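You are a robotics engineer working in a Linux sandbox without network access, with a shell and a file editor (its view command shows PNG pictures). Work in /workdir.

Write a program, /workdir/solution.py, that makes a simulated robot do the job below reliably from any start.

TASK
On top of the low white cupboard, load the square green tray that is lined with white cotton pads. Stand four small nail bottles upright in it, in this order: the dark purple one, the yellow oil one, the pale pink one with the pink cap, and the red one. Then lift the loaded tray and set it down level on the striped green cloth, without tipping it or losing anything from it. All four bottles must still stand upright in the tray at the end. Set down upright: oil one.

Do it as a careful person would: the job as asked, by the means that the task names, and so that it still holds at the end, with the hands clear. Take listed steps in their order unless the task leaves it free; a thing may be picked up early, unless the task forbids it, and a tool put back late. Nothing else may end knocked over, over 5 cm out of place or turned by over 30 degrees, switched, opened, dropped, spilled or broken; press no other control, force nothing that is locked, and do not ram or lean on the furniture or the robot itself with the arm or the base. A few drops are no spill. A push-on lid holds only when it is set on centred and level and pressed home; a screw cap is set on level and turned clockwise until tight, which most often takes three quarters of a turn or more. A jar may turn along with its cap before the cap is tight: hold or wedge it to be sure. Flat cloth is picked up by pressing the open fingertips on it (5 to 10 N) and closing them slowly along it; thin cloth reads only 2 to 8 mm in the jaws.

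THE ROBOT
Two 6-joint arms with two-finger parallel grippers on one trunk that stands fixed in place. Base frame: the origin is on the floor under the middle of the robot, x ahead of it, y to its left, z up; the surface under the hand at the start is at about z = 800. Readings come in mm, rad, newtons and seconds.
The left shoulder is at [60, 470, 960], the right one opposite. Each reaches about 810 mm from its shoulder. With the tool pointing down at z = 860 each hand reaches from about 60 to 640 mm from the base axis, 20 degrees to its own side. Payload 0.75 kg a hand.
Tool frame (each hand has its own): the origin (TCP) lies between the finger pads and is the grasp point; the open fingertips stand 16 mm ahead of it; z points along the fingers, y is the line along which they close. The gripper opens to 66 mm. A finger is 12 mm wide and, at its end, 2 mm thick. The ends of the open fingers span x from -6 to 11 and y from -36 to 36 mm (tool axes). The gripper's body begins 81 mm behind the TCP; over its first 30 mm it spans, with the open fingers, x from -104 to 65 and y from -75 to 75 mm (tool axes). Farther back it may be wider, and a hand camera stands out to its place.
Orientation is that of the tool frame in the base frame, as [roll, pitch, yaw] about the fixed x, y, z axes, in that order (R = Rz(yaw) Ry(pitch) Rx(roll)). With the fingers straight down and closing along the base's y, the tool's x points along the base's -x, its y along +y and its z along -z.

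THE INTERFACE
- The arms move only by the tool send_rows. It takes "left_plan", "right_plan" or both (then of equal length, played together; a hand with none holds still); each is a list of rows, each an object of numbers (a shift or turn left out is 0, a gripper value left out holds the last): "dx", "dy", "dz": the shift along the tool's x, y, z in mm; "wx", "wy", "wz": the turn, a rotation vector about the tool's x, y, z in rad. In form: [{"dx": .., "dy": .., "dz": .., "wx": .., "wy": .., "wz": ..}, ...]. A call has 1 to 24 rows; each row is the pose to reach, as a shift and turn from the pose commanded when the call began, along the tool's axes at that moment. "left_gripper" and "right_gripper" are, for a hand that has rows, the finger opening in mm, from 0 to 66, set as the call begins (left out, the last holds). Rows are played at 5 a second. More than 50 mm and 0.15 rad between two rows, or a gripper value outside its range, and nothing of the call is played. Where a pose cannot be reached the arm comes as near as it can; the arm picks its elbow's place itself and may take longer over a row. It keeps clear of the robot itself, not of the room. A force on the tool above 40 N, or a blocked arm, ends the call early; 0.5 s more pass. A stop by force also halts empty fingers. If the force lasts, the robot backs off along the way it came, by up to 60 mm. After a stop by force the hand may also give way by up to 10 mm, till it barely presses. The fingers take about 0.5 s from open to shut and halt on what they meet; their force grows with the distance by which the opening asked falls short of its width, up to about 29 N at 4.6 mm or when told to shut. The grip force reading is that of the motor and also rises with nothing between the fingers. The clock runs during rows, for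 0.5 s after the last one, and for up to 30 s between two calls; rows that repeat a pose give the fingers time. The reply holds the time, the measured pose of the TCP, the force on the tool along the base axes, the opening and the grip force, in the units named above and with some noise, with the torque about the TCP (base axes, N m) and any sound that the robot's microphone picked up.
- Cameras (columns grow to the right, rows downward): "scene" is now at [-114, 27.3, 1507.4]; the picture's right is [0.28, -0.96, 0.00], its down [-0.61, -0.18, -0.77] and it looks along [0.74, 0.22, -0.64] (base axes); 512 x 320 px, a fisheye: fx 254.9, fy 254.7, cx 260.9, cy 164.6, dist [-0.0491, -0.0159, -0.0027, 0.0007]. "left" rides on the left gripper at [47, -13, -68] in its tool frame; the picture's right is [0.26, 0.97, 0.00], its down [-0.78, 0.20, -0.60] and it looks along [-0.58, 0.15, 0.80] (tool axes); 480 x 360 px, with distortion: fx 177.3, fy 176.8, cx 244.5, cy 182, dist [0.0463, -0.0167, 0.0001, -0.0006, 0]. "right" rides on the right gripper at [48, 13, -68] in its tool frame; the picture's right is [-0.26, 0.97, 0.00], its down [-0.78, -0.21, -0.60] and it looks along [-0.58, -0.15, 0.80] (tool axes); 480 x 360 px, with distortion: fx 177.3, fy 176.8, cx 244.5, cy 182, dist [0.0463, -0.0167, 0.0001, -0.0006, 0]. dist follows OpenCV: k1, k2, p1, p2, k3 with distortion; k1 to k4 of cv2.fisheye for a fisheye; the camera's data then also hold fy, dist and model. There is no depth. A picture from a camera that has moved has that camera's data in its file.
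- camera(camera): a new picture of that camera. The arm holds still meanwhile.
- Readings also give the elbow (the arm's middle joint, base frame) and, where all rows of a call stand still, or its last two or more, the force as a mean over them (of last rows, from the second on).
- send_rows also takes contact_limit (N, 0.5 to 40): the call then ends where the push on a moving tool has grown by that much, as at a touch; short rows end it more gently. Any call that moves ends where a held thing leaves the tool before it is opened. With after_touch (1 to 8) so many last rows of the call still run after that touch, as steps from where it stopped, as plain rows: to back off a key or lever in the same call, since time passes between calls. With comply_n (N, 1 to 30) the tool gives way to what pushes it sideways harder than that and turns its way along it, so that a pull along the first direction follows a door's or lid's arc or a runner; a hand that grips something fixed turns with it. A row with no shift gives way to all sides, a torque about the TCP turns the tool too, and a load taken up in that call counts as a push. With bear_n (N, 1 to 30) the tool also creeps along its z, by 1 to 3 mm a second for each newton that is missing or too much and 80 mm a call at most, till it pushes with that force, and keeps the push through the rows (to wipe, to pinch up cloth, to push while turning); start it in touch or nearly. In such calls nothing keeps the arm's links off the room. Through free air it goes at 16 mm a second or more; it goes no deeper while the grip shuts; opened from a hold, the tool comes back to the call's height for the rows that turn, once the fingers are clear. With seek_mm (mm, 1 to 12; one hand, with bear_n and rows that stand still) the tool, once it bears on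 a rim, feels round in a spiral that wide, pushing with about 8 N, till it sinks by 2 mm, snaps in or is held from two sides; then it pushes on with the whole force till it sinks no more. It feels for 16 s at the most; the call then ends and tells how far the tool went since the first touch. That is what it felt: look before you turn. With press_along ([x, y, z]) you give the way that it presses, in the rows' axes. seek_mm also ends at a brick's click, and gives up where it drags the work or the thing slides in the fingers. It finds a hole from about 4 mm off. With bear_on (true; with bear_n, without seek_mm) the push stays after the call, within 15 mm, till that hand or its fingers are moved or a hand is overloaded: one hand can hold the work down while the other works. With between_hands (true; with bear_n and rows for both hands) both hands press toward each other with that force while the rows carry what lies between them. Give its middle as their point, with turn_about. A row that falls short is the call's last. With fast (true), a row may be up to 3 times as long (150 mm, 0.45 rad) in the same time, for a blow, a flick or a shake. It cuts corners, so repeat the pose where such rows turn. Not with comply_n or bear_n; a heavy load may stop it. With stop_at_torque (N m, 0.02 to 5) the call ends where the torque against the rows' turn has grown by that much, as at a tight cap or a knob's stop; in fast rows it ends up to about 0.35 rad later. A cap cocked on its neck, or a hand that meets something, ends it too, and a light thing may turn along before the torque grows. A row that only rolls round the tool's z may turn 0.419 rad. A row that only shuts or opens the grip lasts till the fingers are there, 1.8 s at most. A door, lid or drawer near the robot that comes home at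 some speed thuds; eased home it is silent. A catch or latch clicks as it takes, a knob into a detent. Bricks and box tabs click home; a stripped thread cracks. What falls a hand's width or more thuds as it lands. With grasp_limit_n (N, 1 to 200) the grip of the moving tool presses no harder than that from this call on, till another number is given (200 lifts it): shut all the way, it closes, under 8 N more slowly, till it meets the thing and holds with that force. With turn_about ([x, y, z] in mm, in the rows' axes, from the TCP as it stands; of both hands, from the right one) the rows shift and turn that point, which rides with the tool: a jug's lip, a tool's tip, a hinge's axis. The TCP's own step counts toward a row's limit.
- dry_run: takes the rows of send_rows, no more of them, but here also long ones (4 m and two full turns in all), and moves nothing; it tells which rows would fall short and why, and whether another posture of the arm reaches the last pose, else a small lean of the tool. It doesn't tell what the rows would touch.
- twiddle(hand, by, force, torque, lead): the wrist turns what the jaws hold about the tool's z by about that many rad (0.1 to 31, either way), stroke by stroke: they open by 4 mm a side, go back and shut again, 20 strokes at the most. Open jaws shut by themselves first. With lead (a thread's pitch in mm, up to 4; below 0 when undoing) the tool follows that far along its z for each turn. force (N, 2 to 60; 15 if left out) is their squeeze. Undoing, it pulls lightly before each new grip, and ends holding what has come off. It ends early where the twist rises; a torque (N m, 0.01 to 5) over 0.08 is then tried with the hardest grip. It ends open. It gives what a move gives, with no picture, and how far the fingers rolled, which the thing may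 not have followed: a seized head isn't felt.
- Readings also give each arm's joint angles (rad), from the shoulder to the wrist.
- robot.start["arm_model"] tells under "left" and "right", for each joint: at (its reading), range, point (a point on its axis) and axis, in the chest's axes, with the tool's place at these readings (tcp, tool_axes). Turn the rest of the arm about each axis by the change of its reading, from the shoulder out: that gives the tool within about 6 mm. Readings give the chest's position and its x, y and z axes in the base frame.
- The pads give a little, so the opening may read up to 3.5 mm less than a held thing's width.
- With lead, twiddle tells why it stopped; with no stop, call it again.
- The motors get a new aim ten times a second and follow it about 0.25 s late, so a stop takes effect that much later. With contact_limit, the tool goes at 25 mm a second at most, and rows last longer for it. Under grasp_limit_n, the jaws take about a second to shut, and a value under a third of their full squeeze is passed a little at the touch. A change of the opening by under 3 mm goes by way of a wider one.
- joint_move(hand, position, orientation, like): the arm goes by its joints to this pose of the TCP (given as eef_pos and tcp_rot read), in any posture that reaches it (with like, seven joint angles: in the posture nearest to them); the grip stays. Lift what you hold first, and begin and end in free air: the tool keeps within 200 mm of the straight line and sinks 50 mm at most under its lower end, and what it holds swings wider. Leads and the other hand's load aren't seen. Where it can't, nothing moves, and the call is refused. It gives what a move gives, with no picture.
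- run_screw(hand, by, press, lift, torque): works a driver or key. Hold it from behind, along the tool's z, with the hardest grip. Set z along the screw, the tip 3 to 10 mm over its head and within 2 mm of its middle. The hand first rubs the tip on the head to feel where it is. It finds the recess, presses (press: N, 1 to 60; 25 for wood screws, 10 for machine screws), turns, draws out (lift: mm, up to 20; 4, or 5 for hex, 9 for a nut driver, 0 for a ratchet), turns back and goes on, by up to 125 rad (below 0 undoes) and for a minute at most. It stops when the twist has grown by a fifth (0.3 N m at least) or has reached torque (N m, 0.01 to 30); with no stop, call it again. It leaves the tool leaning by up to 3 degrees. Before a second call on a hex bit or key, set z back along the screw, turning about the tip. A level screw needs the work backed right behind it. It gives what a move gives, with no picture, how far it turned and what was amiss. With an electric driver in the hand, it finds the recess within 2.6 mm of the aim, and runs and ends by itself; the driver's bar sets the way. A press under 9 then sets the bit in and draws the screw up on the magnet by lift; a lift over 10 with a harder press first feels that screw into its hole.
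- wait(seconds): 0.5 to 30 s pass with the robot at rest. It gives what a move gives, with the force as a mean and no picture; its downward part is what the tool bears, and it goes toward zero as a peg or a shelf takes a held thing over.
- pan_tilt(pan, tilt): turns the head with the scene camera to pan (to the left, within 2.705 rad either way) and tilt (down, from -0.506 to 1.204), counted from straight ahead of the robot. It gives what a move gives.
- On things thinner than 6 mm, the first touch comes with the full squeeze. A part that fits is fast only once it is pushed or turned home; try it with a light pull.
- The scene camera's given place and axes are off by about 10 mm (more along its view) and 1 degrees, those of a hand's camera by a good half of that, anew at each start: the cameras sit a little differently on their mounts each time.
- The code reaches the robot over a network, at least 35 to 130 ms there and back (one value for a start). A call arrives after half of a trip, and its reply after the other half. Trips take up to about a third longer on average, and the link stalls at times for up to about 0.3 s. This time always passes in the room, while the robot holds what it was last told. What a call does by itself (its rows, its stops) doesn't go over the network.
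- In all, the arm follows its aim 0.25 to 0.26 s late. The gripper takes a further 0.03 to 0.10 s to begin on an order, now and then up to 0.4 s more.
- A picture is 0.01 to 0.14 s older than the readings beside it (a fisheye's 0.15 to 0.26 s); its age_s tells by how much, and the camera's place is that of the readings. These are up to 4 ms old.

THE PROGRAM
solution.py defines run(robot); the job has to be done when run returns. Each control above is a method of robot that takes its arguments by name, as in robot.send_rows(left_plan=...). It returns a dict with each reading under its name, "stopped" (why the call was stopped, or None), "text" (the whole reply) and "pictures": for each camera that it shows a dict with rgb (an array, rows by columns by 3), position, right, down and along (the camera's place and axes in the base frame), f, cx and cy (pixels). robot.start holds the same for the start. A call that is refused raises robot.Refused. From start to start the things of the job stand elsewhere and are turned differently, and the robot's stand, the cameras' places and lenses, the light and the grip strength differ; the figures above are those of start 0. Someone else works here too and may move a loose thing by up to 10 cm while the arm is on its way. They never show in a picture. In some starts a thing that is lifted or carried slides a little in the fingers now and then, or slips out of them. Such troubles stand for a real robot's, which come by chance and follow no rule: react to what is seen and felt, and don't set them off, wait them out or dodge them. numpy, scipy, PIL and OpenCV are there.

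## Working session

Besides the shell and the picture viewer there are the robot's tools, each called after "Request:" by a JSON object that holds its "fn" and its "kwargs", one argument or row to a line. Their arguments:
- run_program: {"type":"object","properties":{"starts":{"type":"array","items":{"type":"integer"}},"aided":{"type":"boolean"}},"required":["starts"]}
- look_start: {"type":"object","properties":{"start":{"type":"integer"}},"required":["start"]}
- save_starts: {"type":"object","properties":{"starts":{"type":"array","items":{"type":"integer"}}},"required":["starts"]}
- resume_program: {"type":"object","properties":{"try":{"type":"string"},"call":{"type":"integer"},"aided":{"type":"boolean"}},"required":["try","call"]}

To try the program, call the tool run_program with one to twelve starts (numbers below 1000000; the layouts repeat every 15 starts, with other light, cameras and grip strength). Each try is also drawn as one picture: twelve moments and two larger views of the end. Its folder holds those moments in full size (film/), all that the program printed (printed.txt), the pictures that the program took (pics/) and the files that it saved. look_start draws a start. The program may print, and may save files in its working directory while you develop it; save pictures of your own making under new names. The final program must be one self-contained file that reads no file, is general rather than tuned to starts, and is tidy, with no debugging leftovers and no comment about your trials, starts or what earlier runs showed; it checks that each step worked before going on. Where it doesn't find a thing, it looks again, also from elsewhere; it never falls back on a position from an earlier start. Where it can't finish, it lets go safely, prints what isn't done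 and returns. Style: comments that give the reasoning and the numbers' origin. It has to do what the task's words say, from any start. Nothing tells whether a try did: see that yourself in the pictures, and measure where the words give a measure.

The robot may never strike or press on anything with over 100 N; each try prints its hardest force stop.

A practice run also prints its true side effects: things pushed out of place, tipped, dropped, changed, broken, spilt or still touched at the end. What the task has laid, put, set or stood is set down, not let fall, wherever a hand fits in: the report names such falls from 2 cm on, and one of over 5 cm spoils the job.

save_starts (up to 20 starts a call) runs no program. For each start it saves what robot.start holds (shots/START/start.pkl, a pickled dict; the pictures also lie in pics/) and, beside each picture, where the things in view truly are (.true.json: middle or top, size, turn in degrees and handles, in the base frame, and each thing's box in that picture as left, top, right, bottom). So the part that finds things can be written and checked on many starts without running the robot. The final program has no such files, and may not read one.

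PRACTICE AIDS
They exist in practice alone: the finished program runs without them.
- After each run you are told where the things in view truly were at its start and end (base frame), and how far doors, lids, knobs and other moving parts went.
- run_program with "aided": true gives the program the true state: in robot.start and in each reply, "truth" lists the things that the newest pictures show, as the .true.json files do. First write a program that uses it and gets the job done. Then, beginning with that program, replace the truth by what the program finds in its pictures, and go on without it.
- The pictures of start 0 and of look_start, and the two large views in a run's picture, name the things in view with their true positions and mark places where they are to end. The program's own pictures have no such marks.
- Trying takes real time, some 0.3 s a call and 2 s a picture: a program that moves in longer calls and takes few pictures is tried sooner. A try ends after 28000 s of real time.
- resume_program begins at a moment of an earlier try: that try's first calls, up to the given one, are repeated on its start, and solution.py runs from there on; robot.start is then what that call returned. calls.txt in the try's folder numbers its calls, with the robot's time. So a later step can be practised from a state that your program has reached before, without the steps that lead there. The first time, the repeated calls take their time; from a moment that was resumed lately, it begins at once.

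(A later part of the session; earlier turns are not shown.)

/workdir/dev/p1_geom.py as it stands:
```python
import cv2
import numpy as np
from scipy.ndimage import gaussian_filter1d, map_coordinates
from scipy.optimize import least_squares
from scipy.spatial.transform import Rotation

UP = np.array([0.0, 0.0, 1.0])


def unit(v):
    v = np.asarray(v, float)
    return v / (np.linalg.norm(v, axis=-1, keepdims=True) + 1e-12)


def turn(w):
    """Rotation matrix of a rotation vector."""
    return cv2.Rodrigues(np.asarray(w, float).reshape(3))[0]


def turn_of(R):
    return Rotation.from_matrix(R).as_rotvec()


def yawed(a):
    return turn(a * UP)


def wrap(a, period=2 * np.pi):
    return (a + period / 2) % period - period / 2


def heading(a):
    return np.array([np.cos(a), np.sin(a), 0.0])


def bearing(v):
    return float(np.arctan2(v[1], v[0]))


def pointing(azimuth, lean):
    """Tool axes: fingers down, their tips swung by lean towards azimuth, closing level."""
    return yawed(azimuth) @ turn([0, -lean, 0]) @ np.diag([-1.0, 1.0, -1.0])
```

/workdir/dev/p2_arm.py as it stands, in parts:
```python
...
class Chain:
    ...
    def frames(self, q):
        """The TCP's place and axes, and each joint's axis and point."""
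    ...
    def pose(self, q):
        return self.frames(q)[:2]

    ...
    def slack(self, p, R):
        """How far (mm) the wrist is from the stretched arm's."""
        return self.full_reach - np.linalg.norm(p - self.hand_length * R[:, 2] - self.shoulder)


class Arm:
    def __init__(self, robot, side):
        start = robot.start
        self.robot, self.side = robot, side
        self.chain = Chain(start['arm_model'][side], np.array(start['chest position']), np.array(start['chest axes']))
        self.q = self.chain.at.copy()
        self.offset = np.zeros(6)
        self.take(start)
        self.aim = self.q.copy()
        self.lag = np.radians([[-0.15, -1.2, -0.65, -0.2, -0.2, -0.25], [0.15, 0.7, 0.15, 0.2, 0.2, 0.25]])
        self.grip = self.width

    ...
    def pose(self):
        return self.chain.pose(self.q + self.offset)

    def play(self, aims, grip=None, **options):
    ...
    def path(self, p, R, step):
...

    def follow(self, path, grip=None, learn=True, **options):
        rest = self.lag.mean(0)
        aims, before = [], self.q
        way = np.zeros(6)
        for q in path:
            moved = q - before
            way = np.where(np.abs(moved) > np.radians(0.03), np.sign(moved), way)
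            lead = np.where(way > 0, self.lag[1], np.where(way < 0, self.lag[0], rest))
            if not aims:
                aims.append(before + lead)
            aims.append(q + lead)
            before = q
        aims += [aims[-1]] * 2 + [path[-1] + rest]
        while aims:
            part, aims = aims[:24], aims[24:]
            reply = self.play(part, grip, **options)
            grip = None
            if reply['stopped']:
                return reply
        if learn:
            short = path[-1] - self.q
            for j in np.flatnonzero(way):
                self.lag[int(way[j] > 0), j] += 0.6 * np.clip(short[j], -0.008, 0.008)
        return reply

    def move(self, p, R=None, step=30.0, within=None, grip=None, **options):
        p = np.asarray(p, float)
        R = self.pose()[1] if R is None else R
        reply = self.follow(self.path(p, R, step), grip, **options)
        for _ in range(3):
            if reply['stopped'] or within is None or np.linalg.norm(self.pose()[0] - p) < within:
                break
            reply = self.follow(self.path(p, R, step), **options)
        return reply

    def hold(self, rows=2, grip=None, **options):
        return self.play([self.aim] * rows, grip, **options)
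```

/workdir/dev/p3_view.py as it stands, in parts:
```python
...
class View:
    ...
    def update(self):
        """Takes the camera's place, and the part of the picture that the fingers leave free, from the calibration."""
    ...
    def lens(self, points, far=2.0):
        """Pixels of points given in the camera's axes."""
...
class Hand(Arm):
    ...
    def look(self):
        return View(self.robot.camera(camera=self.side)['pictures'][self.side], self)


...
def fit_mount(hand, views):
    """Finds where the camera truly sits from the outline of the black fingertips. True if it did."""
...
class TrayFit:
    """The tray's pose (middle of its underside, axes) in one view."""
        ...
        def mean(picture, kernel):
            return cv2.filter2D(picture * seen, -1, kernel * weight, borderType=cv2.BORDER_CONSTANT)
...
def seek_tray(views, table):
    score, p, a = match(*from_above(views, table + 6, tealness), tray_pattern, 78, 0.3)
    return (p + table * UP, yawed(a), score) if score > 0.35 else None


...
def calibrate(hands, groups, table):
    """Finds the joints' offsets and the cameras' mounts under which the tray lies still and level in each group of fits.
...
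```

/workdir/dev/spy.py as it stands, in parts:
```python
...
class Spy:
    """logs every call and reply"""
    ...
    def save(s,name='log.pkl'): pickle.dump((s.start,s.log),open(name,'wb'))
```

```bash
cd /workdir; cat dev/p3_view.py; cat dev/spy.py; cat dev/an5.py; cat solution.py
```

```text
from p2_arm import *
#--
TRAY_HALF, TRAY_HIGH = 65.0, 12.0
FINGER = np.array([[15.6, 16.2, -15.0], [10.4, 0.0, 16.0], [0.0, 0.0, 16.0], [-14.5, 3.9, -25.0]])
FINGER_BULK = np.array([[25.0, 3.0, -27.0], [26.0, 18.0, -29.0], [28.5, 4.0, -36.0], [28.5, 19.0, -36.0],
                        [27.0, 4.0, -46.0], [27.0, 20.0, -46.0], [-24.0, 5.0, -45.0], [-24.0, 20.0, -45.0],
                        [0.0, 5.0, -70.0], [0.0, 22.0, -70.0]])
SIDES = np.array([[1.0, 0, 0], [0, 1.0, 0], [-1.0, 0, 0], [0, -1.0, 0]])


def sample(image, uv):
    if image.ndim == 3:
        return np.stack([sample(image[..., k], uv) for k in range(3)], -1)
    return map_coordinates(image, [uv[..., 1], uv[..., 0]], order=1, mode='nearest')


def fingers(points, width):
    """Points of one finger, placed on both at this opening."""
    one = points + [0, width / 2, 0]
    return one, one * [1, -1, 1]


class View:
    def __init__(self, picture, hand=None):
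        self.picture, self.hand = picture, hand
        rgb = picture['rgb'].astype(np.float32)
        self.size = np.array(rgb.shape[1::-1])
        soft = cv2.GaussianBlur(rgb, (0, 0), 2)[::3, ::3].reshape(-1, 3)
        light = soft.mean(1)
        bright = light >= np.percentile(light, 65)
        tint = soft[bright] / (light[bright, None] + 1e-3)
        white = np.median(tint, 0)
        for _ in range(3):
            near = np.linalg.norm(tint - white, axis=1) < 0.05
            white = np.median(tint[near], 0) if near.sum() > 20 else white
        self.rgb = (rgb / (white * np.median(light[bright]) + 1e-3)).astype(np.float32)
        self.light = cv2.GaussianBlur(self.rgb.mean(2), (0, 0), 0.7)
        self.teal = cv2.GaussianBlur(self.rgb[..., 1] - self.rgb[..., 0], (0, 0), 0.6)
        self.given = (np.array(picture['position'], float),
                      Rotation.from_matrix(np.c_[picture['right'], picture['down'], picture['along']]).as_matrix())
        if hand:
            self.width = hand.width
            R = self.given[1] @ hand.mount_R.T
            q = hand.chain.solve(self.given[0] - R @ hand.mount_p, R, hand.q)
            self.q = hand.q.copy() if q is None else q
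        self.update()

    def update(self):
        """Takes the camera's place, and the part of the picture that the fingers leave free, from the calibration."""
        self.free = np.ones(self.light.shape, np.uint8)
        if not self.hand:
            self.place, self.axes = self.given
            return
        self.place, self.axes = self.hand.camera(self.q)
        p, R = self.hand.camera_on_tool()
        for points in fingers(np.vstack([FINGER, FINGER_BULK]), self.width):
            hull = cv2.convexHull(np.clip(self.lens((points - p) @ R, 30.0), -3000, 3000).astype(np.int32))
            cv2.fillConvexPoly(self.free, hull, 0)
        self.free = cv2.erode(self.free, np.ones((5, 5), np.uint8))

    def lens(self, points, far=2.0):
        """Pixels of points given in the camera's axes."""
        c, d = self.picture, self.picture['dist']
        xy = points[..., :2] / np.maximum(points[..., 2:], 1.0)
        x, y = xy[..., 0], xy[..., 1]
        r2 = x * x + y * y
        if c['model'] == 'fisheye':
            r = np.sqrt(r2) + 1e-9
            t2 = np.arctan(r) ** 2
            k = np.sqrt(t2) * (1 + t2 * (d[0] + t2 * (d[1] + t2 * (d[2] + t2 * d[3])))) / r
            u, v = x * k, y * k
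        else:
            r2 = np.minimum(r2, 3.2)        # the picture's corners; beyond them the polynomial folds back
            k = 1 + r2 * (d[0] + r2 * (d[1] + r2 * d[4]))
            u = x * k + 2 * d[2] * x * y + d[3] * (r2 + 2 * x * x)
            v = y * k + 2 * d[3] * x * y + d[2] * (r2 + 2 * y * y)
        return np.stack([c['f'] * u + c['cx'], c['fy'] * v + c['cy']], -1)

    def pixels(self, points):
        return self.lens((points - self.place) @ self.axes)

    def shows(self, uv):
        inside = ((uv > 2) & (uv < self.size - 3)).all(-1)
        i = np.clip(np.round(uv), 0, self.size - 1).astype(int)
        return inside & (self.free[i[..., 1], i[..., 0]] > 0)

    def edges(self, image, uv, normal, span, rate):
        """Seeks, within span pixels along each normal, the best place where image falls.
        rate(before, fall, after) scores the places. Gives the pixels found and their scores."""
        s = np.arange(-span - 3, span + 3.01, 0.25)
        along = normal[:, ::-1] * [1, -1]
        line = uv[:, None] + s[:, None] * normal[:, None]
        profile = np.mean([sample(image, line + k * along[:, None]) for k in (-1, 0, 1)], 0)
        fall = -4 * gaussian_filter1d(profile, 2, axis=1, order=1)
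        peak = (np.abs(s) <= span) & (fall >= np.roll(fall, 1, 1)) & (fall >= np.roll(fall, -1, 1))
        score = np.where(peak, rate(np.roll(profile, 10, 1), fall, np.roll(profile, -10, 1)), -1)
        row, i = np.arange(len(uv)), np.clip(score.argmax(1), 1, len(s) - 2)
        a, b, c = fall[row, i - 1], fall[row, i], fall[row, i + 1]
        at = s[i] + 0.25 * np.clip((a - c) / (2 * (a - 2 * b + c) - 1e-9), -1, 1)
        return uv + at[:, None] * normal, score[row, i]


def normals(uv, ahead):
    """Unit vectors across the picture's lines from uv to ahead."""
    t = unit(ahead - uv)
    return np.stack([t[..., 1], -t[..., 0]], -1)


class Hand(Arm):
    def __init__(self, robot, side):
        super().__init__(robot, side)
        picture = robot.start['pictures'][side]
        self.mount_p = self.read_R.T @ (picture['position'] - self.read_p)
        self.mount_R = self.read_R.T @ Rotation.from_matrix(
            np.c_[picture['right'], picture['down'], picture['along']]).as_matrix()
        self.mount = np.zeros(6)
        self.mount_seen = None

    def camera_on_tool(self, mount=None):
        mount = self.mount if mount is None else mount
        return self.mount_p + mount[:3], turn(mount[3:]) @ self.mount_R

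    def camera(self, q, offset=None, mount=None):
        p, R = self.chain.pose(q + (self.offset if offset is None else offset))
        cp, cR = self.camera_on_tool(mount)
        return p + R @ cp, R @ cR

    def look(self):
        return View(self.robot.camera(camera=self.side)['pictures'][self.side], self)


MOUNT_SPREAD = np.array([7.0, 7.0, 7.0, 0.01, 0.01, 0.01])


def finger_outline(width):
    points, tangents = [], []
    for sign, corners in zip((1, -1), fingers(FINGER, width)):
        for k, part in enumerate((np.linspace(0.1, 0.9, 14), np.linspace(0.3, 0.7, 5), np.linspace(0.1, 0.9, 14))):
            points.append(corners[k] + part[:, None] * (corners[k + 1] - corners[k]))
            tangents.append(np.tile(sign * unit(corners[k + 1] - corners[k]), (len(part), 1)))
    return np.vstack(points), np.vstack(tangents)


def fit_mount(hand, views):
    """Finds where the camera truly sits from the outline of the black fingertips. True if it did."""
    def seen(view, points, mount):
        p, R = hand.camera_on_tool(mount)
        return view.lens((points - p) @ R)

    def outward(view, points, tangents, mount):
        uv = seen(view, points, mount)
        return uv, -normals(uv, seen(view, points + 0.1 * tangents, mount))

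    shifts = np.stack(np.meshgrid(*[np.arange(-21, 22, 2.0)] * 3), -1).reshape(-1, 1, 3)
    score = 0
    for view in views:
        points, tangents = (a[::2] for a in finger_outline(view.width))
        _, normal = outward(view, points, tangents, np.zeros(6))
        uv = seen(view, points - shifts, np.zeros(6))
        image = np.minimum(cv2.GaussianBlur(view.light, (0, 0), 2), 0.6)
        score = score + (sample(image, uv + 3 * normal) - sample(image, uv - 3 * normal)).sum(1)
    mount = np.r_[shifts[score.argmax(), 0], 0, 0, 0]
    for span in (8, 4, 2):
        found = []
        for view in views:
            points, tangents = finger_outline(view.width)
            uv, normal = outward(view, points, tangents, mount)
            uv, score = view.edges(-view.light, uv, normal, span, lambda a, fall, b: fall * (a > -0.4))
            ok = score > 0.05
            found.append((view, points[ok], uv[ok], normal[ok]))

        def misses(x):
            return np.concatenate([((seen(v, p, x) - uv) * n).sum(1) for v, p, uv, n in found] + [0.5 * x / MOUNT_SPREAD])
        fit = least_squares(misses, mount, loss='soft_l1', f_scale=0.4, x_scale=MOUNT_SPREAD)
        mount = fit.x
    if (np.abs(fit.fun[:-6]) < 0.8).sum() < 0.6 * len(views) * len(finger_outline(0)[0]):
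        return False
    hand.mount = mount
    # The edges' errors are alike along an edge: count them as one pixel each, though they scatter by a tenth.
    hand.mount_seen = mount, np.linalg.cholesky(fit.jac.T @ fit.jac).T
    return True


class TrayFit:
    """The tray's pose (middle of its underside, axes) in one view."""

    def __init__(self, view, p, R, spans=(8, 4, 2.5), spread=(20, 20, 2, 0.01, 0.01, 0.1)):
        self.view, self.p, self.R, self.good = view, p, R, False
        self.counts, self.expected = np.zeros(4, int), 0
        p0, R0, x = p, R, np.zeros(6)
        spread = np.array(spread, float)
        for span in spans:
            points, tangents, side = self.outline()
            uv = view.pixels(self.p + points @ self.R.T)
            normal = normals(uv, view.pixels(self.p + (points + tangents) @ self.R.T))
            normal *= np.sign(((uv - view.pixels(self.p + points @ self.R.T * 0.9 + self.R[:, 2] * (0.1 * points[:, 2:]))) * normal).sum(1))[:, None]
            self.expected = int(view.shows(uv).sum())
            uv, score = view.edges(view.teal, uv, normal, span, lambda a, fall, b: fall - 0.3 * np.abs(b))
            ok = (score > 0.012) & view.shows(uv) & (sample(view.light, uv + 3 * normal) > 0.25)
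            if ok.sum() < 12:
                return
            points, uv, normal, side = points[ok], uv[ok], normal[ok], side[ok]

            def misses(x):
                seen = view.pixels(p0 + x[:3] + points @ (turn(x[3:]) @ R0).T)
                return np.r_[((seen - uv) * normal).sum(1), x / spread]

            def loss(z):
                # Cauchy's loss for the edges, a plain square for the expected pose.
                t = 1 + z * np.r_[np.ones(len(uv)), np.zeros(6)]
                return np.array([np.r_[np.log(t[:-6]), z[-6:]], 1 / t, np.r_[-1 / t[:-6] ** 2, np.zeros(6)]])
            fit = least_squares(misses, x, loss=loss, f_scale=span / 6, x_scale=[1, 1, 1, 0.01, 0.01, 0.01], max_nfev=30)
            x = fit.x
            self.p, self.R = p0 + x[:3], turn(x[3:]) @ R0
        ok = np.abs(fit.fun[:-6]) < 1.0
        self.points, self.uv, self.normal = points[ok], uv[ok], normal[ok]
        self.counts = np.bincount(side[ok], minlength=4)
        self.good = min(self.counts[::2].sum(), self.counts[1::2].sum()) >= 10 and ok.sum() >= 0.45 * self.expected

    def outline(self):
        """Points on the tray's outline: a wall's foot where its outer face shows, else its top."""
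        eye = self.R.T @ (self.view.place - self.p)
        s = np.linspace(-60, 60, 40)[:, None]
        points = [TRAY_HALF * n + s * np.cross(UP, n) + UP * (0 if eye @ n > TRAY_HALF else TRAY_HIGH) for n in SIDES]
        return np.vstack(points), np.repeat(np.cross(UP, SIDES), len(s), 0), np.repeat(np.arange(4), len(s))


MAP_X, MAP_Y = np.arange(150, 760, 3.0), np.arange(-600, 400, 3.0)


def from_above(views, z, value):
    """Maps value(rgb) on the level z. Gives the map and where any view shows it."""
    grid = np.stack(np.meshgrid(MAP_X, MAP_Y, [z], indexing='ij'), -1)[:, :, 0]
    total, weight = 0, 0
    for view in views:
        uv = view.pixels(grid).astype(np.float32)
        rgb = cv2.remap(cv2.GaussianBlur(view.rgb, (0, 0), 0.8), uv[..., 0], uv[..., 1], cv2.INTER_LINEAR)
        away = np.linalg.norm(grid - view.place, axis=-1)
        w = view.shows(uv) * (view.place[2] - z) / away ** 3 * (away < 6 * (view.place[2] - z))
        total, weight = total + w * value(rgb), weight + w
    return (total / (weight + 1e-12)).astype(np.float32), (weight > 0).astype(np.float32)


def tealness(rgb):
    """How much greener than red; nothing where blue is lacking too, as in leaf green."""
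    r, g, b = np.moveaxis(rgb, -1, 0)
    return np.clip(np.minimum(g - r, 1.5 * (b - r)) / (g + r + 0.15), 0, 0.2)


def match(image, seen, pattern, half, least_seen):
    """The best place and turn of a square pattern(u, v) -> (value, weight) by correlation over the seen part."""
    s = np.arange(-int(half * 1.42 / 3), int(half * 1.42 / 3) + 1) * 3.0
    x, y = np.meshgrid(s, s, indexing='ij')
    best = (-1, None, None)
    for a in np.radians(np.arange(0, 90, 5)):
        value, weight = (np.float32(t) for t in pattern(np.abs(x * np.cos(a) + y * np.sin(a)), np.abs(y * np.cos(a) - x * np.sin(a))))
        weight /= weight.sum()

        def mean(picture, kernel):
            return cv2.filter2D(picture * seen, -1, kernel * weight, borderType=cv2.BORDER_CONSTANT)
        n = np.maximum(mean(1, 1), 1e-3)
        mi, mv = mean(image, 1) / n, mean(1, value) / n
        spread = (np.maximum(mean(image * image, 1) / n - mi * mi, 0) + 1e-4) * (np.maximum(mean(1, value * value) / n - mv * mv, 0) + 1e-3)
        score = (mean(image, value) / n - mi * mv) / np.sqrt(spread) * n ** 0.3 * (n > least_seen)
        i, j = np.unravel_index(score.argmax(), score.shape)
        if score[i, j] > best[0]:
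            best = (score[i, j], np.array([MAP_X[i], MAP_Y[j], 0]), a)
    return best


def tray_pattern(u, v):
    """A green frame and cross round four white pads, on a ground that isn't green."""
    far, near = np.maximum(u, v), np.minimum(u, v)
    return (far < 67) & ((far > 55) | (near < 5)), (far < 78) & ~((near > 4) & (near < 11) & (far < 55))


def seek_tray(views, table):
    score, p, a = match(*from_above(views, table + 6, tealness), tray_pattern, 78, 0.3)
    return (p + table * UP, yawed(a), score) if score > 0.35 else None


OFFSET_SPREAD = np.radians([1.5, 1.0, 1.0, 3.0, 1.2, 1.5])


def calibrate(hands, groups, table):
    """Finds the joints' offsets and the cameras' mounts under which the tray lies still and level in each group of fits.
    Gives the table's height."""
    groups = [g for g in groups if g]
    start = [np.r_[h.offset, h.mount] for h in hands] + [[table]]
    start += [np.r_[g[-1].p[:2], bearing(g[-1].R[:, 0])] for g in groups]
    scale = np.r_[np.tile(np.r_[OFFSET_SPREAD, MOUNT_SPREAD], len(hands)), 5, np.tile([5, 5, 0.02], len(groups))]
    n = 12 * len(hands)

    def misses(x):
        out = [[(x[n] - table) / 5]]
        for k, hand in enumerate(hands):
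            out += [x[12 * k:12 * k + 6] / OFFSET_SPREAD, hand.mount_seen[1] @ (x[12 * k + 6:12 * k + 12] - hand.mount_seen[0])]
        for (px, py, a), group in zip(x[n + 1:].reshape(-1, 3), groups):
            for fit in group:
                k = 12 * hands.index(fit.view.hand)
                place, axes = fit.view.hand.camera(fit.view.q, x[k:k + 6], x[k + 6:k + 12])
                R = yawed(a - wrap(a - bearing(fit.R[:, 0]), np.pi / 2) * 0 + np.round((bearing(fit.R[:, 0]) - a) / (np.pi / 2)) * np.pi / 2)
                seen = fit.view.lens((fit.points[::3] @ R.T + [px, py, x[n]] - place) @ axes)
                out.append(((seen - fit.uv[::3]) * fit.normal[::3]).sum(1) / 1.2)
        return np.concatenate(out)
    fit = least_squares(misses, np.concatenate(start), x_scale=scale, loss='soft_l1', f_scale=2.0, max_nfev=15)
    for k, hand in enumerate(hands):
        hand.offset, hand.mount = fit.x[12 * k:12 * k + 6], fit.x[12 * k + 6:12 * k + 12]
    trays = [(np.array([px, py, fit.x[n]]), yawed(a)) for px, py, a in fit.x[n + 1:].reshape(-1, 3)]
    return fit.x[n], trays, np.sqrt(np.mean(fit.fun ** 2)) * 1.2
import pickle,numpy as np
np.set_printoptions(precision=2,suppress=True,linewidth=200)
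class Spy:
    """logs every call and reply"""
    def __init__(s,robot,hide=False):
        s._r=robot;s.log=[];s.Refused=robot.Refused;s.start=robot.start
        s.T={};s._t(robot.start)
    def _t(s,r):
        t=r.get('truth')
        if t:
            for x in (t['things'] if isinstance(t,dict) else t): s.T[x['name']]=x
    def __getattr__(s,n):
        f=getattr(s._r,n)
        def g(**k):
            r=f(**k);s._t(r);s.log.append((n,k,r));return r
        return g
    def save(s,name='log.pkl'): pickle.dump((s.start,s.log),open(name,'wb'))
from p3_view import *
import pickle,time,base
np.set_printoptions(precision=2,suppress=True,linewidth=200)
class Rb:pass
ims=[]
for s in [1,2,3,4,5,8]:
    st,LOG=pickle.load(open(f'../runs/004_start{s}/log.pkl','rb'));rb=Rb();rb.start=st
    H={h:Hand(rb,h) for h in ('right','left')};tr=base.truth(st,'cotton pad tray');g=[];t0=time.time()
    for h,hand in H.items():
        V=[]
        for w,r in zip([66,44,22,0],[r for r in LOG if r['tag']=='finger' and h in r['pictures']]):
            hand.width=w;V.append(View(r['pictures'][h],hand))
        print(s,h,fit_mount(hand,V[:2]),hand.mount[:3],np.degrees(hand.mount[3:]),time.time()-t0)
        for v in V:
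            v.update()
            if s in(2,8):
                im=(np.clip(v.rgb,0,1)**.6*220).astype(np.uint8)[...,::-1].copy();cv2.drawContours(im,cv2.findContours(v.free,cv2.RETR_LIST,cv2.CHAIN_APPROX_NONE)[0],-1,(0,0,255),1);ims.append(im)
        hand.width=66
        for r in [r for r in LOG if r['tag']=='tray' and h in r['pictures']][:5]:
            v=View(r['pictures'][h],hand);t=seek_tray([v],800)
            f=TrayFit(v,*t[:2],spans=(12,6,3,2.5),spread=(20,20,15,.06,.06,.1))
            print('   ',round(t[2],2),f.good,f.counts,f.expected,end='')
            if f.good:g.append(f)
        print()
    t0=time.time();print(calibrate(list(H.values()),[g],800)[1:][0][0][0],tr['centre'],time.time()-t0)
    for h,hand in H.items():print('  ',np.degrees(hand.offset),hand.mount[:3],np.degrees(hand.mount[3:]))
cv2.imwrite('../view/a.png',cv2.resize(np.vstack([np.hstack(ims[i:i+4]) for i in range(0,16,4)]),None,fx=.7,fy=.7,interpolation=cv2.INTER_AREA))
import sys,pickle; sys.path.insert(0,'/workdir/dev')
from p2_arm import *
from spy import Spy
def run(robot):
    robot=Spy(robot)
    L=Arm(robot,'left');a=Arm(robot,'right')
    a.move([400,-210,1030],pointing(0,0),within=1.5)
    L.move([400,20,1130],pointing(-np.pi/2,np.radians(35)),within=1.5)
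    for az in [0,.6,np.pi/2,2.3]:
        a.move([400,-210,1030],pointing(az,0),within=1.5,grip=66 if az<1 else 30)
        robot.camera(camera='left')
    robot.save()
```

View /workdir/start0/pics/000_scene.png

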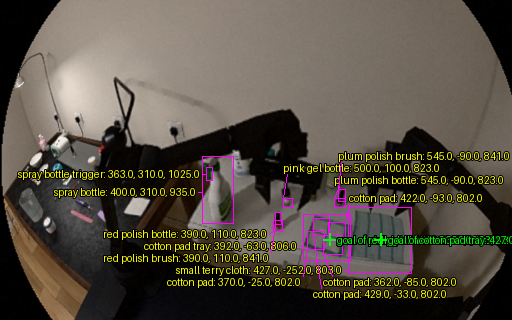

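```bash
cd /workdir; cat dev/base.py; cat mont.py crop.py; ls shots/0 shots/0/pics; python -c "
import json
d=json.load(open('shots/0/pics/000_scene.true.json'))
print(json.dumps(d)[:5000])"
```

```text
import numpy as np, pickle, cv2
from scipy.spatial.transform import Rotation as Ro
np.set_printoptions(precision=2,suppress=True,linewidth=200)
SH={'left':np.array([60,470,960.]),'right':np.array([60,-470,960.])}
def pose(r,h): return np.array(r[h+'_eef_pos'],float),Ro.from_euler('xyz',r[h+'_tcp_rot']).as_matrix()
def rz(d): return Ro.from_euler('z',d,degrees=True).as_matrix()
def ry(d): return Ro.from_euler('y',d,degrees=True).as_matrix()
def rx(d): return Ro.from_euler('x',d,degrees=True).as_matrix()
def down(az,lean,roll=0): return rz(az)@ry(-lean)@np.diag([-1.,1,-1])@rz(roll)
def azim(h,p): return np.degrees(np.arctan2(p[1]-SH[h][1],p[0]-SH[h][0]))
def reach(h,p,R): return np.linalg.norm(np.array(p)-199.7*R[:,2]-SH[h])
class Arm:
    def __init__(s,robot,h):
        s.r=robot;s.h=h;s.p,s.R=pose(robot.start,h);s.verbose=False
    def go(s,p,R=None,grip=None,step=30,hold=1,**kw):
        R=s.R if R is None else R
        d=s.R.T@(np.array(p)-s.p);w=Ro.from_matrix(s.R.T@R).as_rotvec()
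        n=int(min(24-hold,max(1,np.ceil(np.linalg.norm(d)/step),np.ceil(np.linalg.norm(w)/0.12))))
        rows=[dict(zip(['dx','dy','dz','wx','wy','wz'],map(float,np.r_[d,w]*min(1,(i+1)/n)))) for i in range(n+hold)]
        a={s.h+'_plan':rows}
        if grip is not None:a[s.h+'_gripper']=grip
        r=s.r.send_rows(**a,**kw)
        s.p=np.array(p,float);s.R=R
        pm,Rm=pose(r,s.h)
        if s.verbose: print(s.h,'cmd',s.p,'err',pm-s.p,np.degrees(Ro.from_matrix(Rm@s.R.T).as_rotvec()),r['stopped'],r['clock'],r[s.h+'_force'],r[s.h+'_grip_width'])
        return r
def truth(r,name):
    for t in r['truth']['things'] if isinstance(r['truth'],dict) else r['truth']:
        if t['name']==name: return t
def fk(m,q,axes=False):
    R=np.eye(3);t=np.zeros(3);A=[];P=[]
    for j in range(7):
        a=np.array(m['axis'][j],float);p=np.array(m['point'][j])+[0,0,960.]
        A.append(R@a);P.append(R@p+t)
        if j==2:continue
        Rj=Ro.from_rotvec(a/np.linalg.norm(a)*(q[j]-m['at'][j])).as_matrix()
        t=t+R@(p-Rj@p);R=R@Rj
    p=R@(np.array(m['tcp'])+[0,0,960.])+t;Rt=R@Ro.from_matrix(np.array(m['tool_axes']).T).as_matrix()
    return (p,Rt,np.array(A),np.array(P)) if axes else (p,Rt)
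def ik(m,p,R,q0=None):
    q=np.array(m['at'] if q0 is None else q0,float)
    for _ in range(100):
        pp,RR,A,P=fk(m,q,True)
        e=np.r_[p-pp,200*Ro.from_matrix(R@RR.T).as_rotvec()]
        if np.linalg.norm(e)<1e-3:break
        J=np.r_[np.cross(A,pp-P).T,200*A.T]
        dq=J.T@np.linalg.solve(J@J.T+25*np.eye(6),e);q+=dq*min(1,.3/np.abs(dq).max())
    return q
import cv2,numpy as np,sys
def mont(files,out,cols=3,scale=1.0,gamma=1.0):
    ims=[cv2.imread(f) for f in files]
    ims=[cv2.resize(i,None,fx=scale,fy=scale,interpolation=cv2.INTER_CUBIC) for i in ims]
    h=max(i.shape[0] for i in ims);w=max(i.shape[1] for i in ims)
    rows=(len(ims)+cols-1)//cols
    M=np.zeros((rows*h,cols*w,3),np.uint8)
    for k,i in enumerate(ims):
        i=(255*(i/255.)**gamma).astype(np.uint8)
        cv2.putText(i,files[k][-30:],(3,12),0,0.4,(0,255,255),1)
        M[k//cols*h:k//cols*h+i.shape[0],k%cols*w:k%cols*w+i.shape[1]]=i
    cv2.imwrite(out,M)
if __name__=='__main__':
    mont(sys.argv[5:],sys.argv[1],int(sys.argv[2]),float(sys.argv[3]),float(sys.argv[4]))
import cv2,numpy as np,sys
# crop.py out scale gamma file:x0,y0,x1,y1 ...
out=sys.argv[1];sc=float(sys.argv[2]);g=float(sys.argv[3]);ims=[]
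for a in sys.argv[4:]:
    f,b=a.split(':');x0,y0,x1,y1=map(int,b.split(','))
    i=cv2.imread(f)[y0:y1,x0:x1].astype(float);i=i/np.percentile(i,99.5)
    i=(255*np.clip(i,0,1)**g).astype(np.uint8)
    ims.append(cv2.resize(i,None,fx=sc,fy=sc,interpolation=cv2.INTER_CUBIC))
h=max(i.shape[0] for i in ims)
cv2.imwrite(out,np.hstack([np.pad(i,((0,h-i.shape[0]),(0,4),(0,0))) for i in ims]))
shots/0:
pics
start.pkl

shots/0/pics:
000_left.json
000_left.png
000_left.true.json
000_right.json
000_right.png
000_right.true.json
000_scene.json
000_scene.png
000_scene.true.json
{"time_s": 0.0, "things": [{"name": "plum polish bottle", "centre": [545.0, -90.0, 823.0], "size": [30.0, 30.0, 46.0], "yaw": -90.0, "tilt": 0, "foot_top_z": [800.0, 846.0], "box": [334, 198, 345, 207]}, {"name": "pad tray", "top": [392.0, -63.0, 804.0], "size": [124.0, 124.0], "yaw": -7.0}, {"name": "cuticle oil bottle", "centre": [545.0, 10.0, 823.0], "size": [30.0, 30.0, 46.0], "yaw": -90.0, "tilt": 0, "foot_top_z": [800.0, 846.0]}, {"name": "pink gel bottle", "centre": [500.0, 100.0, 823.0], "size": [30.0, 30.0, 46.0], "yaw": -90.0, "tilt": 0, "foot_top_z": [800.0, 846.0], "box": [283, 198, 292, 207]}, {"name": "red polish bottle", "centre": [390.0, 110.0, 823.0], "size": [30.0, 30.0, 46.0], "yaw": -90.0, "tilt": 0, "foot_top_z": [800.0, 846.0], "box": [273, 220, 282, 231]}, {"name": "cotton pad tray", "centre": [392.0, -63.0, 806.0], "size": [130.0, 130.0, 12.0], "yaw": -7.0, "tilt": 0, "foot_top_z": [800.0, 812.0], "box": [303, 214, 350, 260]}, {"name": "small terry cloth", "centre": [427.0, -252.0, 803.0], "corners": [[527.0, -155.0, 803.0], [328.0, -148.0, 803.0], [322.0, -346.0, 803.0], [521.0, -352.0, 803.0]], "top_z": 804.0, "own_corners": [[328.0, -148.0, 803.0], [322.0, -346.0, 803.0], [521.0, -352.0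, 803.0], [527.0, -155.0, 803.0]], "lies_open": 1.0, "box": [348, 207, 411, 273]}, {"name": "red polish brush", "centre": [390.0, 110.0, 841.0], "size": [19.0, 19.0, 70.0], "yaw": -90.0, "tilt": 0, "foot_top_z": [806.0, 875.0], "box": [275, 212, 281, 224]}, {"name": "spray bottle trigger", "centre": [363.0, 310.0, 1025.0], "handles": [[356.0, 310.0, 1020.0]], "moves": "turns", "axis": [0.0, -1.0, 0.0], "pivot": [367.0, 310.0, 1048.0], "now": -0.0, "shut_open": [0.0, 20.0], "box": [206, 167, 212, 180]}, {"name": "cotton pad", "centre": [362.0, -85.0, 802.0], "corners": [[395.0, -65.0, 802.0], [345.0, -57.0, 802.0], [330.0, -105.0, 802.0], [379.0, -114.0, 802.0]], "top_z": 804.0, "own_corners": [[330.0, -105.0, 802.0], [379.0, -114.0, 802.0], [395.0, -65.0, 802.0], [345.0, -57.0, 802.0]], "lies_open": 1.0, "box": [323, 235, 342, 254]}, {"name": "cotton pad", "centre": [422.0, -93.0, 802.0], "corners": [[453.0, -71.0, 802.0], [403.0, -66.0, 802.0], [390.0, -115.0, 802.0], [440.0, -120.0, 802.0]], "top_z": 803.0, "own_corners": [[390.0, -115.0, 802.0], [440.0, -120.0, 802.0], [453.0, -71.0, 802.0], [403.0, -66.0, 802.0]], "lies_open": 1.0, "box": [328, 222, 345, 241]}, {"name": "cotton pad", "centre": [370.0, -25.0, 802.0], "corners": [[400.0, -2.0, 802.0], [350.0, 1.0, 802.0], [339.0, -49.0, 802.0], [390.0, -52.0, 802.0]], "top_z": 803.0, "own_corners": [[339.0, -49.0, 802.0], [390.0, -52.0, 802.0], [400.0, -2.0, 802.0], [350.0, 1.0, 802.0]], "lies_open": 1.0, "box": [307, 231, 324, 249]}, {"name": "pink gel brush", "centre": [500.0, 100.0, 841.0], "size": [19.0, 19.0, 70.0], "yaw": -90.0, "tilt": 0, "foot_top_z": [806.0, 875.0]}, {"name": "spray bottle", "centre": [400.0, 310.0, 935.0], "size": [111.0, 58.0, 270.0], "yaw": 0.0, "tilt": 0, "foot_top_z": [800.0, 1070.0], "box":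 [202, 156, 233, 223]}, {"name": "cotton pad", "centre": [429.0, -33.0, 802.0], "corners": [[458.0, -8.0, 802.0], [408.0, -8.0, 802.0], [400.0, -58.0, 802.0], [450.0, -59.0, 802.0]], "top_z": 804.0, "own_corners": [[400.0, -58.0, 802.0], [450.0, -59.0, 802.0], [458.0, -8.0, 802.0], [408.0, -8.0, 802.0]], "lies_open": 1.0, "box": [313, 218, 329, 235]}, {"name": "plum polish brush", "centre": [545.0, -90.0, 841.0], "size": [19.0, 19.0, 70.0], "yaw": -90.0, "tilt": 0, "foot_top_z": [806.0, 875.0], "box": [338, 189, 345, 201]}]}
```

```bash
cd /workdir; ls runs/004_start1/pics | head -80; ls runs/003_start0/pics; python mont.py view/a.png 3 1.0 0.8 $(ls runs/004_start1/pics/*right.png | sed -n '6,11p')
```

```text
000_left.json
000_left.png
000_right.json
000_right.png
000_scene.json
000_scene.png
005_right.json
005_right.png
007_right.json
007_right.png
009_right.json
009_right.png
012_right.json
012_right.png
015_right.json
015_right.png
018_right.json
018_right.png
020_right.json
020_right.png
022_right.json
022_right.png
025_right.json
025_right.png
027_right.json
027_right.png
029_right.json
029_right.png
032_right.json
032_right.png
034_right.json
034_right.png
036_right.json
036_right.png
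039_right.json
039_right.png
041_right.json
041_right.png
043_right.json
043_right.png
046_right.json
046_right.png
052_left.json
052_left.png
055_left.json
055_left.png
057_left.json
057_left.png
059_left.json
059_left.png
063_left.json
063_left.png
065_left.json
065_left.png
068_left.json
068_left.png
071_left.json
071_left.png
073_left.json
073_left.png
075_left.json
075_left.png
078_left.json
078_left.png
080_left.json
080_left.png
082_left.json
082_left.png
000_left.json
000_left.png
000_right.json
000_right.png
000_scene.json
000_scene.png
003_right.json
003_right.png
004_scene.json
004_scene.png
006_right.json
006_right.png
008_right.json
008_right.png
010_right.json
010_right.png
013_right.json
013_right.png
015_right.json
015_right.png
017_right.json
017_right.png
020_right.json
020_right.png
022_right.json
022_right.png
023_scene.json
023_scene.png
025_left.json
025_left.png
027_left.json
027_left.png
028_scene.json
028_scene.png
```

View /workdir/view/a.png

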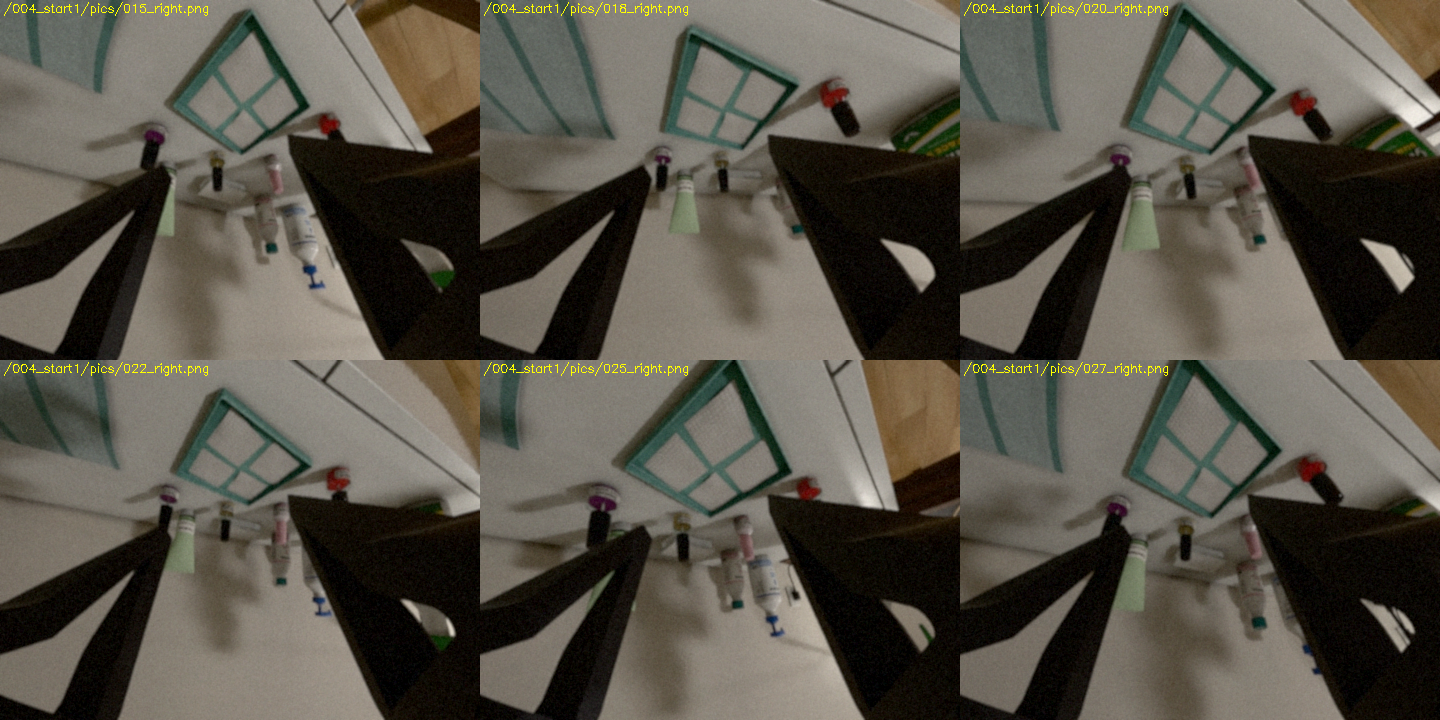

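```bash
cd /workdir
python - <<'EOF'
import re
p='/workdir/dev/p2_arm.py';s=open(p).read()
old=s[s.index("    def follow(self"):s.index("    def move(self")]
new='''    def lags(self, q):
        """How far each joint's aim is ahead of its reading when it turns down (row 0) and up (row 1)."""
        wrist = self.chain.frames(q)[3][4]
        out = (np.linalg.norm((wrist - self.chain.shoulder)[:2]) - 430) / 180
        return self.lag + out * np.radians([[0, -0.5, 0, 0, 0, 0], [0, -0.25, 0, 0, 0, 0]])

    def follow(self, path, grip=None, learn=True, **options):
        aims, before = [], self.q
        way = np.zeros(6)
        for q in path:
            moved, lag = q - before, self.lags(q)
            way = np.where(np.abs(moved) > np.radians(0.03), np.sign(moved), way)
            lead = lag.mean(0) + way * (lag[1] - lag[0]) / 2
            if not aims:
                aims.append(before + lag.mean(0) + 0.85 * (lead - lag.mean(0)))
            aims.append(q + lead)
            before = q
        aims += [aims[-1]] * 2 + [path[-1] + lag.mean(0)]
        while aims:
            part, aims = aims[:24], aims[24:]
            reply = self.play(part, grip, **options)
            grip = None
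            if reply['stopped']:
                return reply
        if learn:
            short = path[-1] - self.q
            for j in np.flatnonzero(way):
                self.lag[int(way[j] > 0), j] += 0.3 * np.clip(short[j], -0.006, 0.006)
        return reply

'''
s=s.replace(old,new).replace("[[-0.15, -1.2, -0.65, -0.2, -0.2, -0.25], [0.15, 0.7, 0.15, 0.2, 0.2, 0.25]]","[[-0.15, -1.3, -0.6, -0.2, -0.2, -0.25], [0.15, 0.6, 0.35, 0.2, 0.2, 0.25]]")
open(p,'w').write(s)
p='/workdir/dev/p3_view.py';s=open(p).read()
s=s.replace("R = yawed(a - wrap(a - bearing(fit.R[:, 0]), np.pi / 2) * 0 + np.round((bearing(fit.R[:, 0]) - a) / (np.pi / 2)) * np.pi / 2)","R = yawed(a + np.round((bearing(fit.R[:, 0]) - a) / (np.pi / 2)) * np.pi / 2)")
s=s.replace("def lens(self, points, far=2.0)","def lens(self, points)").replace("@ R, 30.0)","@ R)")
open(p,'w').write(s)
EOF
cat > dev/exp1.py <<'EOF'
from p3_view import *
from spy import Spy
import pickle,time
rad=np.radians
SIGHT=np.array([-np.sin(rad(8)),0,np.cos(rad(8))])
TIP=np.array([5.0,0,11.0])
def viewpoint(hand,target,az,lean,dist,roll=0):
    R=pointing(az,lean)@turn([0,0,roll])
    return target-R@(hand.mount_p+dist*SIGHT),R
def say(*a): print(*[np.round(x,1) if isinstance(x,(np.ndarray,float)) else x for x in a])
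def dump(H,name,**k):
    pickle.dump((dict((s,{a:b for a,b in h.__dict__.items() if a!='robot'}) for s,h in H.items()),k),open(name,'wb'))
def load(robot,name):
    d,k=pickle.load(open(name,'rb'));H={}
    for s in d:
        h=Hand.__new__(Hand);h.__dict__.update(d[s]);h.robot=robot;H[s]=h
    return H,k
def tinfo(robot,n):
    t=robot.T[n];return np.array(t['centre']),t.get('tilt'),t.get('yaw')
def setup(robot):
    H={s:Hand(robot,s) for s in('right','left')};a,L=H['right'],H['left']
    V=[]
    for h in H.values():
        v=[h.look()];h.hold(3,grip=44);v.append(h.look());h.hold(3,grip=66)
        ok=fit_mount(h,v);v[0].update();V.append(v[0]);say(h.side,ok,h.mount[:3])
    c=np.array(robot.T['cotton pad tray']['centre'],float);c[2]=800
    fits=[]
    L.move([300,150,1130],pointing(-.8,0))
    for h in (a,L):
        az=bearing(c-h.chain.shoulder)
        for da,lean,d,roll in ([(0,30,300,0),(-.6,25,230,0),(0,0,220,-.9),(0,0,200,.9),(.5,25,210,0),(0,35,200,0)] if h is a else [(0,40,380,0),(-.4,35,300,0),(.3,35,280,0),(0,25,300,.6),(0,25,300,-.6)]):
            p,R=viewpoint(h,c,az+da,rad(lean),d,roll)
            if h.chain.slack(p,R)<10: say('skip',p);continue
            h.move(p,R);v=h.look();t=seek_tray([v],800)
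            f=TrayFit(v,*t[:2],spans=(12,6,3,2.5),spread=(20,20,15,.06,.06,.1))
            if f.good:fits.append(f)
            else: say('bad fit',p,f.counts)
        if h is a:a.move([330,-330,1040],pointing(.3,.2))
    L.move([300,150,1130],pointing(-.8,.5))
    z,tr,rms=calibrate([a,L],[fits],800)
    say('calib',z,tr[0][0],c,rms,np.degrees(a.offset),np.degrees(L.offset))
    return H,z,tr[0],tr[0][0]-c
def lean_for(h,tip,az=None,slack=16,least=10):
    az=bearing(tip-h.chain.shoulder) if az is None else az
    for l in range(least,70):
        R=pointing(az,rad(l))
        if h.chain.slack(tip-R@TIP+30*UP,R)>slack: return az,rad(l)
def shift(robot,h,name,g,to,z):
    b=tinfo(robot,name)[0]+g;b[2]=z+62
    az,l=lean_for(h,b);l=max(l,lean_for(h,to+62*UP)[1])
    R=pointing(az,l);p=b-R@TIP
    now=h.pose()[0]
    h.move([*now[:2],max(now[2],925)])
    h.move(p+50*UP,R,grip=50,within=2);h.look()
    h.move(p,R,step=12,within=1.5);say(name,'lean',np.degrees(l),'at',R.T@(h.pose()[0]-p),h.reply['clock'])
    h.look()
    r=h.hold(4,grip=0);say(' closed',h.width,r[h.side+'_finger_force'],tinfo(robot,name))
    p0,R0=h.pose();foot=R0.T@(np.r_[b[:2],z]-p0)
    h.move(p0+25*UP,R0,step=10);h.look();say(' lifted',h.width,h.pose()[0]-p0,tinfo(robot,name))
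    az2=bearing(to-h.chain.shoulder);R2=yawed(az2-az)@R0;p2=to-R2@foot
    h.move(p0+95*UP,R0,step=20);h.move(p2+95*UP,R2,step=20);h.move(p2+15*UP,R2,step=15,within=1.5);h.look();say(' over',tinfo(robot,name))
    h.move(p2-1*UP,R2,step=5);say(' down',h.pose()[0]-p2,h.force,tinfo(robot,name))
    h.look()
    h.hold(4,grip=40);h.move(h.pose()[0]+50*UP,step=15);h.look();say(' left',tinfo(robot,name),to-g)
def run(robot):
    robot=Spy(robot)
    H,z,(c,Rt),g=setup(robot);a=H['right']
    robot.pan_tilt(pan=0,tilt=.9)
    dump(H,'s1.pkl',z=z,c=c,Rt=Rt,g=g);say('calls',len(robot.log))
    pads=[c+Rt@[x,y,4] for x in(-31,31) for y in(-31,31)]
    pads.sort(key=lambda p:-np.linalg.norm(p-a.chain.shoulder))
    for n,to in zip(['plum polish bottle','cuticle oil bottle','pink gel bottle','red polish bottle'],pads):
        shift(robot,a,n,g,to,z)
    dump(H,'s2.pkl',z=z,c=c,Rt=Rt,g=g);say('calls',len(robot.log))
    robot.save()
EOF
cat > solution.py <<'EOF'
import sys; sys.path.insert(0,'/workdir/dev')
from exp1 import run
EOF
```

```text
(no output)
```

Request:
{"fn": "run_program", "kwargs": {
  "starts": [0],
  "aided": true
}}

```text
start 0: the program crashed; ended at 76 s after 44 calls; force stops 0; side effects: plum polish/cap is still touched; picture: runs/008_start0/film.png
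truly, at the start (base frame, mm): plum polish bottle middle [545.0, -90.0, 823.0], turned -90.0 degrees; pad tray top [392.0, -63.0, 804.0], turned -7.0 degrees; cuticle oil bottle middle [545.0, 10.0, 823.0], turned -90.0 degrees; pink gel bottle middle [500.0, 100.0, 823.0], turned -90.0 degrees; red polish bottle middle [390.0, 110.0, 823.0], turned -90.0 degrees; cotton pad tray middle [392.0, -63.0, 806.0], turned -7.0 degrees; small terry cloth middle [427.0, -252.0, 803.0], its own corners [[328.0, -148.0, 803.0], [322.0, -346.0, 803.0], [521.0, -352.0, 803.0], [527.0, -155.0, 803.0]], 100% lying open; red polish brush middle [390.0, 110.0, 841.0], turned -90.0 degrees; spray bottle trigger middle [363.0, 310.0, 1025.0], turned to -0.0 degrees (shut 0.0, open 20.0); cotton pad middle [362.0, -85.0, 802.0], its own corners [[330.0, -105.0, 802.0], [379.0, -114.0, 802.0], [395.0, -65.0, 802.0], [345.0, -57.0, 802.0]], 100% lying open; cotton pad middle [422.0, -93.0, 802.0], its own corners [[390.0, -115.0, 802.0], [440.0, -120.0, 802.0], [453.0, -71.0, 802.0], [403.0, -66.0, 802.0]], 100% lying open; cotton pad middle [370.0, -25.0, 802.0], its own corners [[339.0, -49.0, 802.0], [390.0, -52.0, 802.0], [400.0, -2.0, 802.0], [350.0, 1.0, 802.0]], 100% lying open; pink gel brush middle [500.0, 100.0, 841.0], turned -90.0 degrees; spray bottle middle [400.0, 310.0, 935.0], turned 0.0 degrees; cotton pad middle [429.0, -33.0, 802.0], its own corners [[400.0, -58.0, 802.0], [450.0, -59.0, 802.0], [458.0, -8.0, 802.0], [408.0, -8.0, 802.0]], 100% lying open; plum polish brush middle [545.0, -90.0, 841.0], turned -90.0 degrees
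truly, at the end (base frame, mm): plum polish bottle middle [544.0, -91.0, 843.0], turned -90.0 degrees; pad tray top [392.0, -63.0, 804.0], turned -7.0 degrees; cuticle oil bottle middle [545.0, 10.0, 823.0], turned -90.0 degrees; pink gel bottle middle [500.0, 100.0, 823.0], turned -90.0 degrees; red polish bottle middle [390.0, 110.0, 823.0], turned -90.0 degrees; cotton pad tray middle [392.0, -63.0, 806.0], turned -7.0 degrees; small terry cloth middle [427.0, -252.0, 803.0], its own corners [[328.0, -148.0, 803.0], [322.0, -346.0, 803.0], [521.0, -352.0, 803.0], [527.0, -155.0, 803.0]], 100% lying open; plum polish brush middle [544.0, -90.0, 860.0], turned -90.0 degrees; hand cream tube middle [620.0, -50.0, 865.0], turned 90.0 degrees; cuticle oil brush middle [545.0, 10.0, 841.0], turned -90.0 degrees; hand cream cap middle [620.0, -50.0, 806.0], turned 90.0 degrees; cotton pad middle [422.0, -93.0, 802.0], its own corners [[390.0, -115.0, 802.0], [440.0, -120.0, 802.0], [453.0, -71.0, 802.0], [403.0, -66.0, 802.0]], 100% lying open; cotton pad middle [429.0, -33.0, 802.0], its own corners [[400.0, -58.0, 802.0], [450.0, -59.0, 802.0], [458.0, -8.0, 802.0], [408.0, -8.0, 802.0]], 100% lying open; cotton bud box lid middle [620.0, 70.0, 819.0], turned -90.0 degrees; pink gel brush middle [500.0, 100.0, 841.0], turned -90.0 degrees; spray bottle trigger middle [363.0, 310.0, 1025.0], turned to -0.0 degrees (shut 0.0, open 20.0)
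truly, parts that move: spray bottle trigger turns from 0 (shut) to 20 (open) degrees: -0 at the start, -0 to -0 on the way, -0 at the end
right True [-2.6  3.4  2.6]
left True [-0.7  9.6  6.9]
bad fit [ 332.3 -156.6 1002.7] [ 4 38  0 40]
calib 799.6 [395.  -64.4 799.6] [392. -63. 800.] 0.4 [-0.5 -0.1 -0.2  0.4  0.5 -1. ] [-0.5 -0.9  1.2  1.3 -1.6 -2.6]
calls 34
plum polish bottle lean 14.0 at [ 0.4 -0.3 -0.4] 72.2
 closed 16.7 27.2 (array([545., -89., 823.]), 1, -90.0)
 lifted 16.7 [-1.3 -0.7 19.9] (array([544., -91., 843.]), 1, -90.0)
Traceback (most recent call last):
  File "/workdir/dev/exp1.py", line 73, in run
    shift(robot,a,n,g,to,z)
    ~~~~~^^^^^^^^^^^^^^^^^^
  File "/workdir/dev/exp1.py", line 61, in shift
    h.move(p0+95*UP,R0,step=20);h.move(p2+95*UP,R2,step=20);h.move(p2+15*UP,R2,step=15,within=1.5);h.look();say(' over',tinfo(robot,name))
    ~~~~~~^^^^^^^^^^^^^^^^^^^^^
  File "/workdir/dev/p2_arm.py", line 144, in move
    reply = self.follow(self.path(p, R, step), grip, **options)
                        ~~~~~~~~~^^^^^^^^^^^^
  File "/workdir/dev/p2_arm.py", line 107, in path
    raise Halt('the %s arm cannot reach %s' % (self.side, np.round(p)))
p2_arm.Halt: the right arm cannot reach [550. -90. 969.]
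```

```bash
cd /workdir; python - <<'EOF'
p='/workdir/dev/exp1.py';s=open(p).read()
s=s.replace("h.move(p0+95*UP,R0,step=20);","h.move(p0+90*UP-(0 if h.chain.slack(p0+90*UP,R0)>8 else 22)*heading(az),R0,step=20);")
s=s.replace("h.move(p2+95*UP,R2,step=20)","h.move(p2+90*UP,R2,step=20)")
open(p,'w').write(s)
EOF
```

```text
(no output)
```

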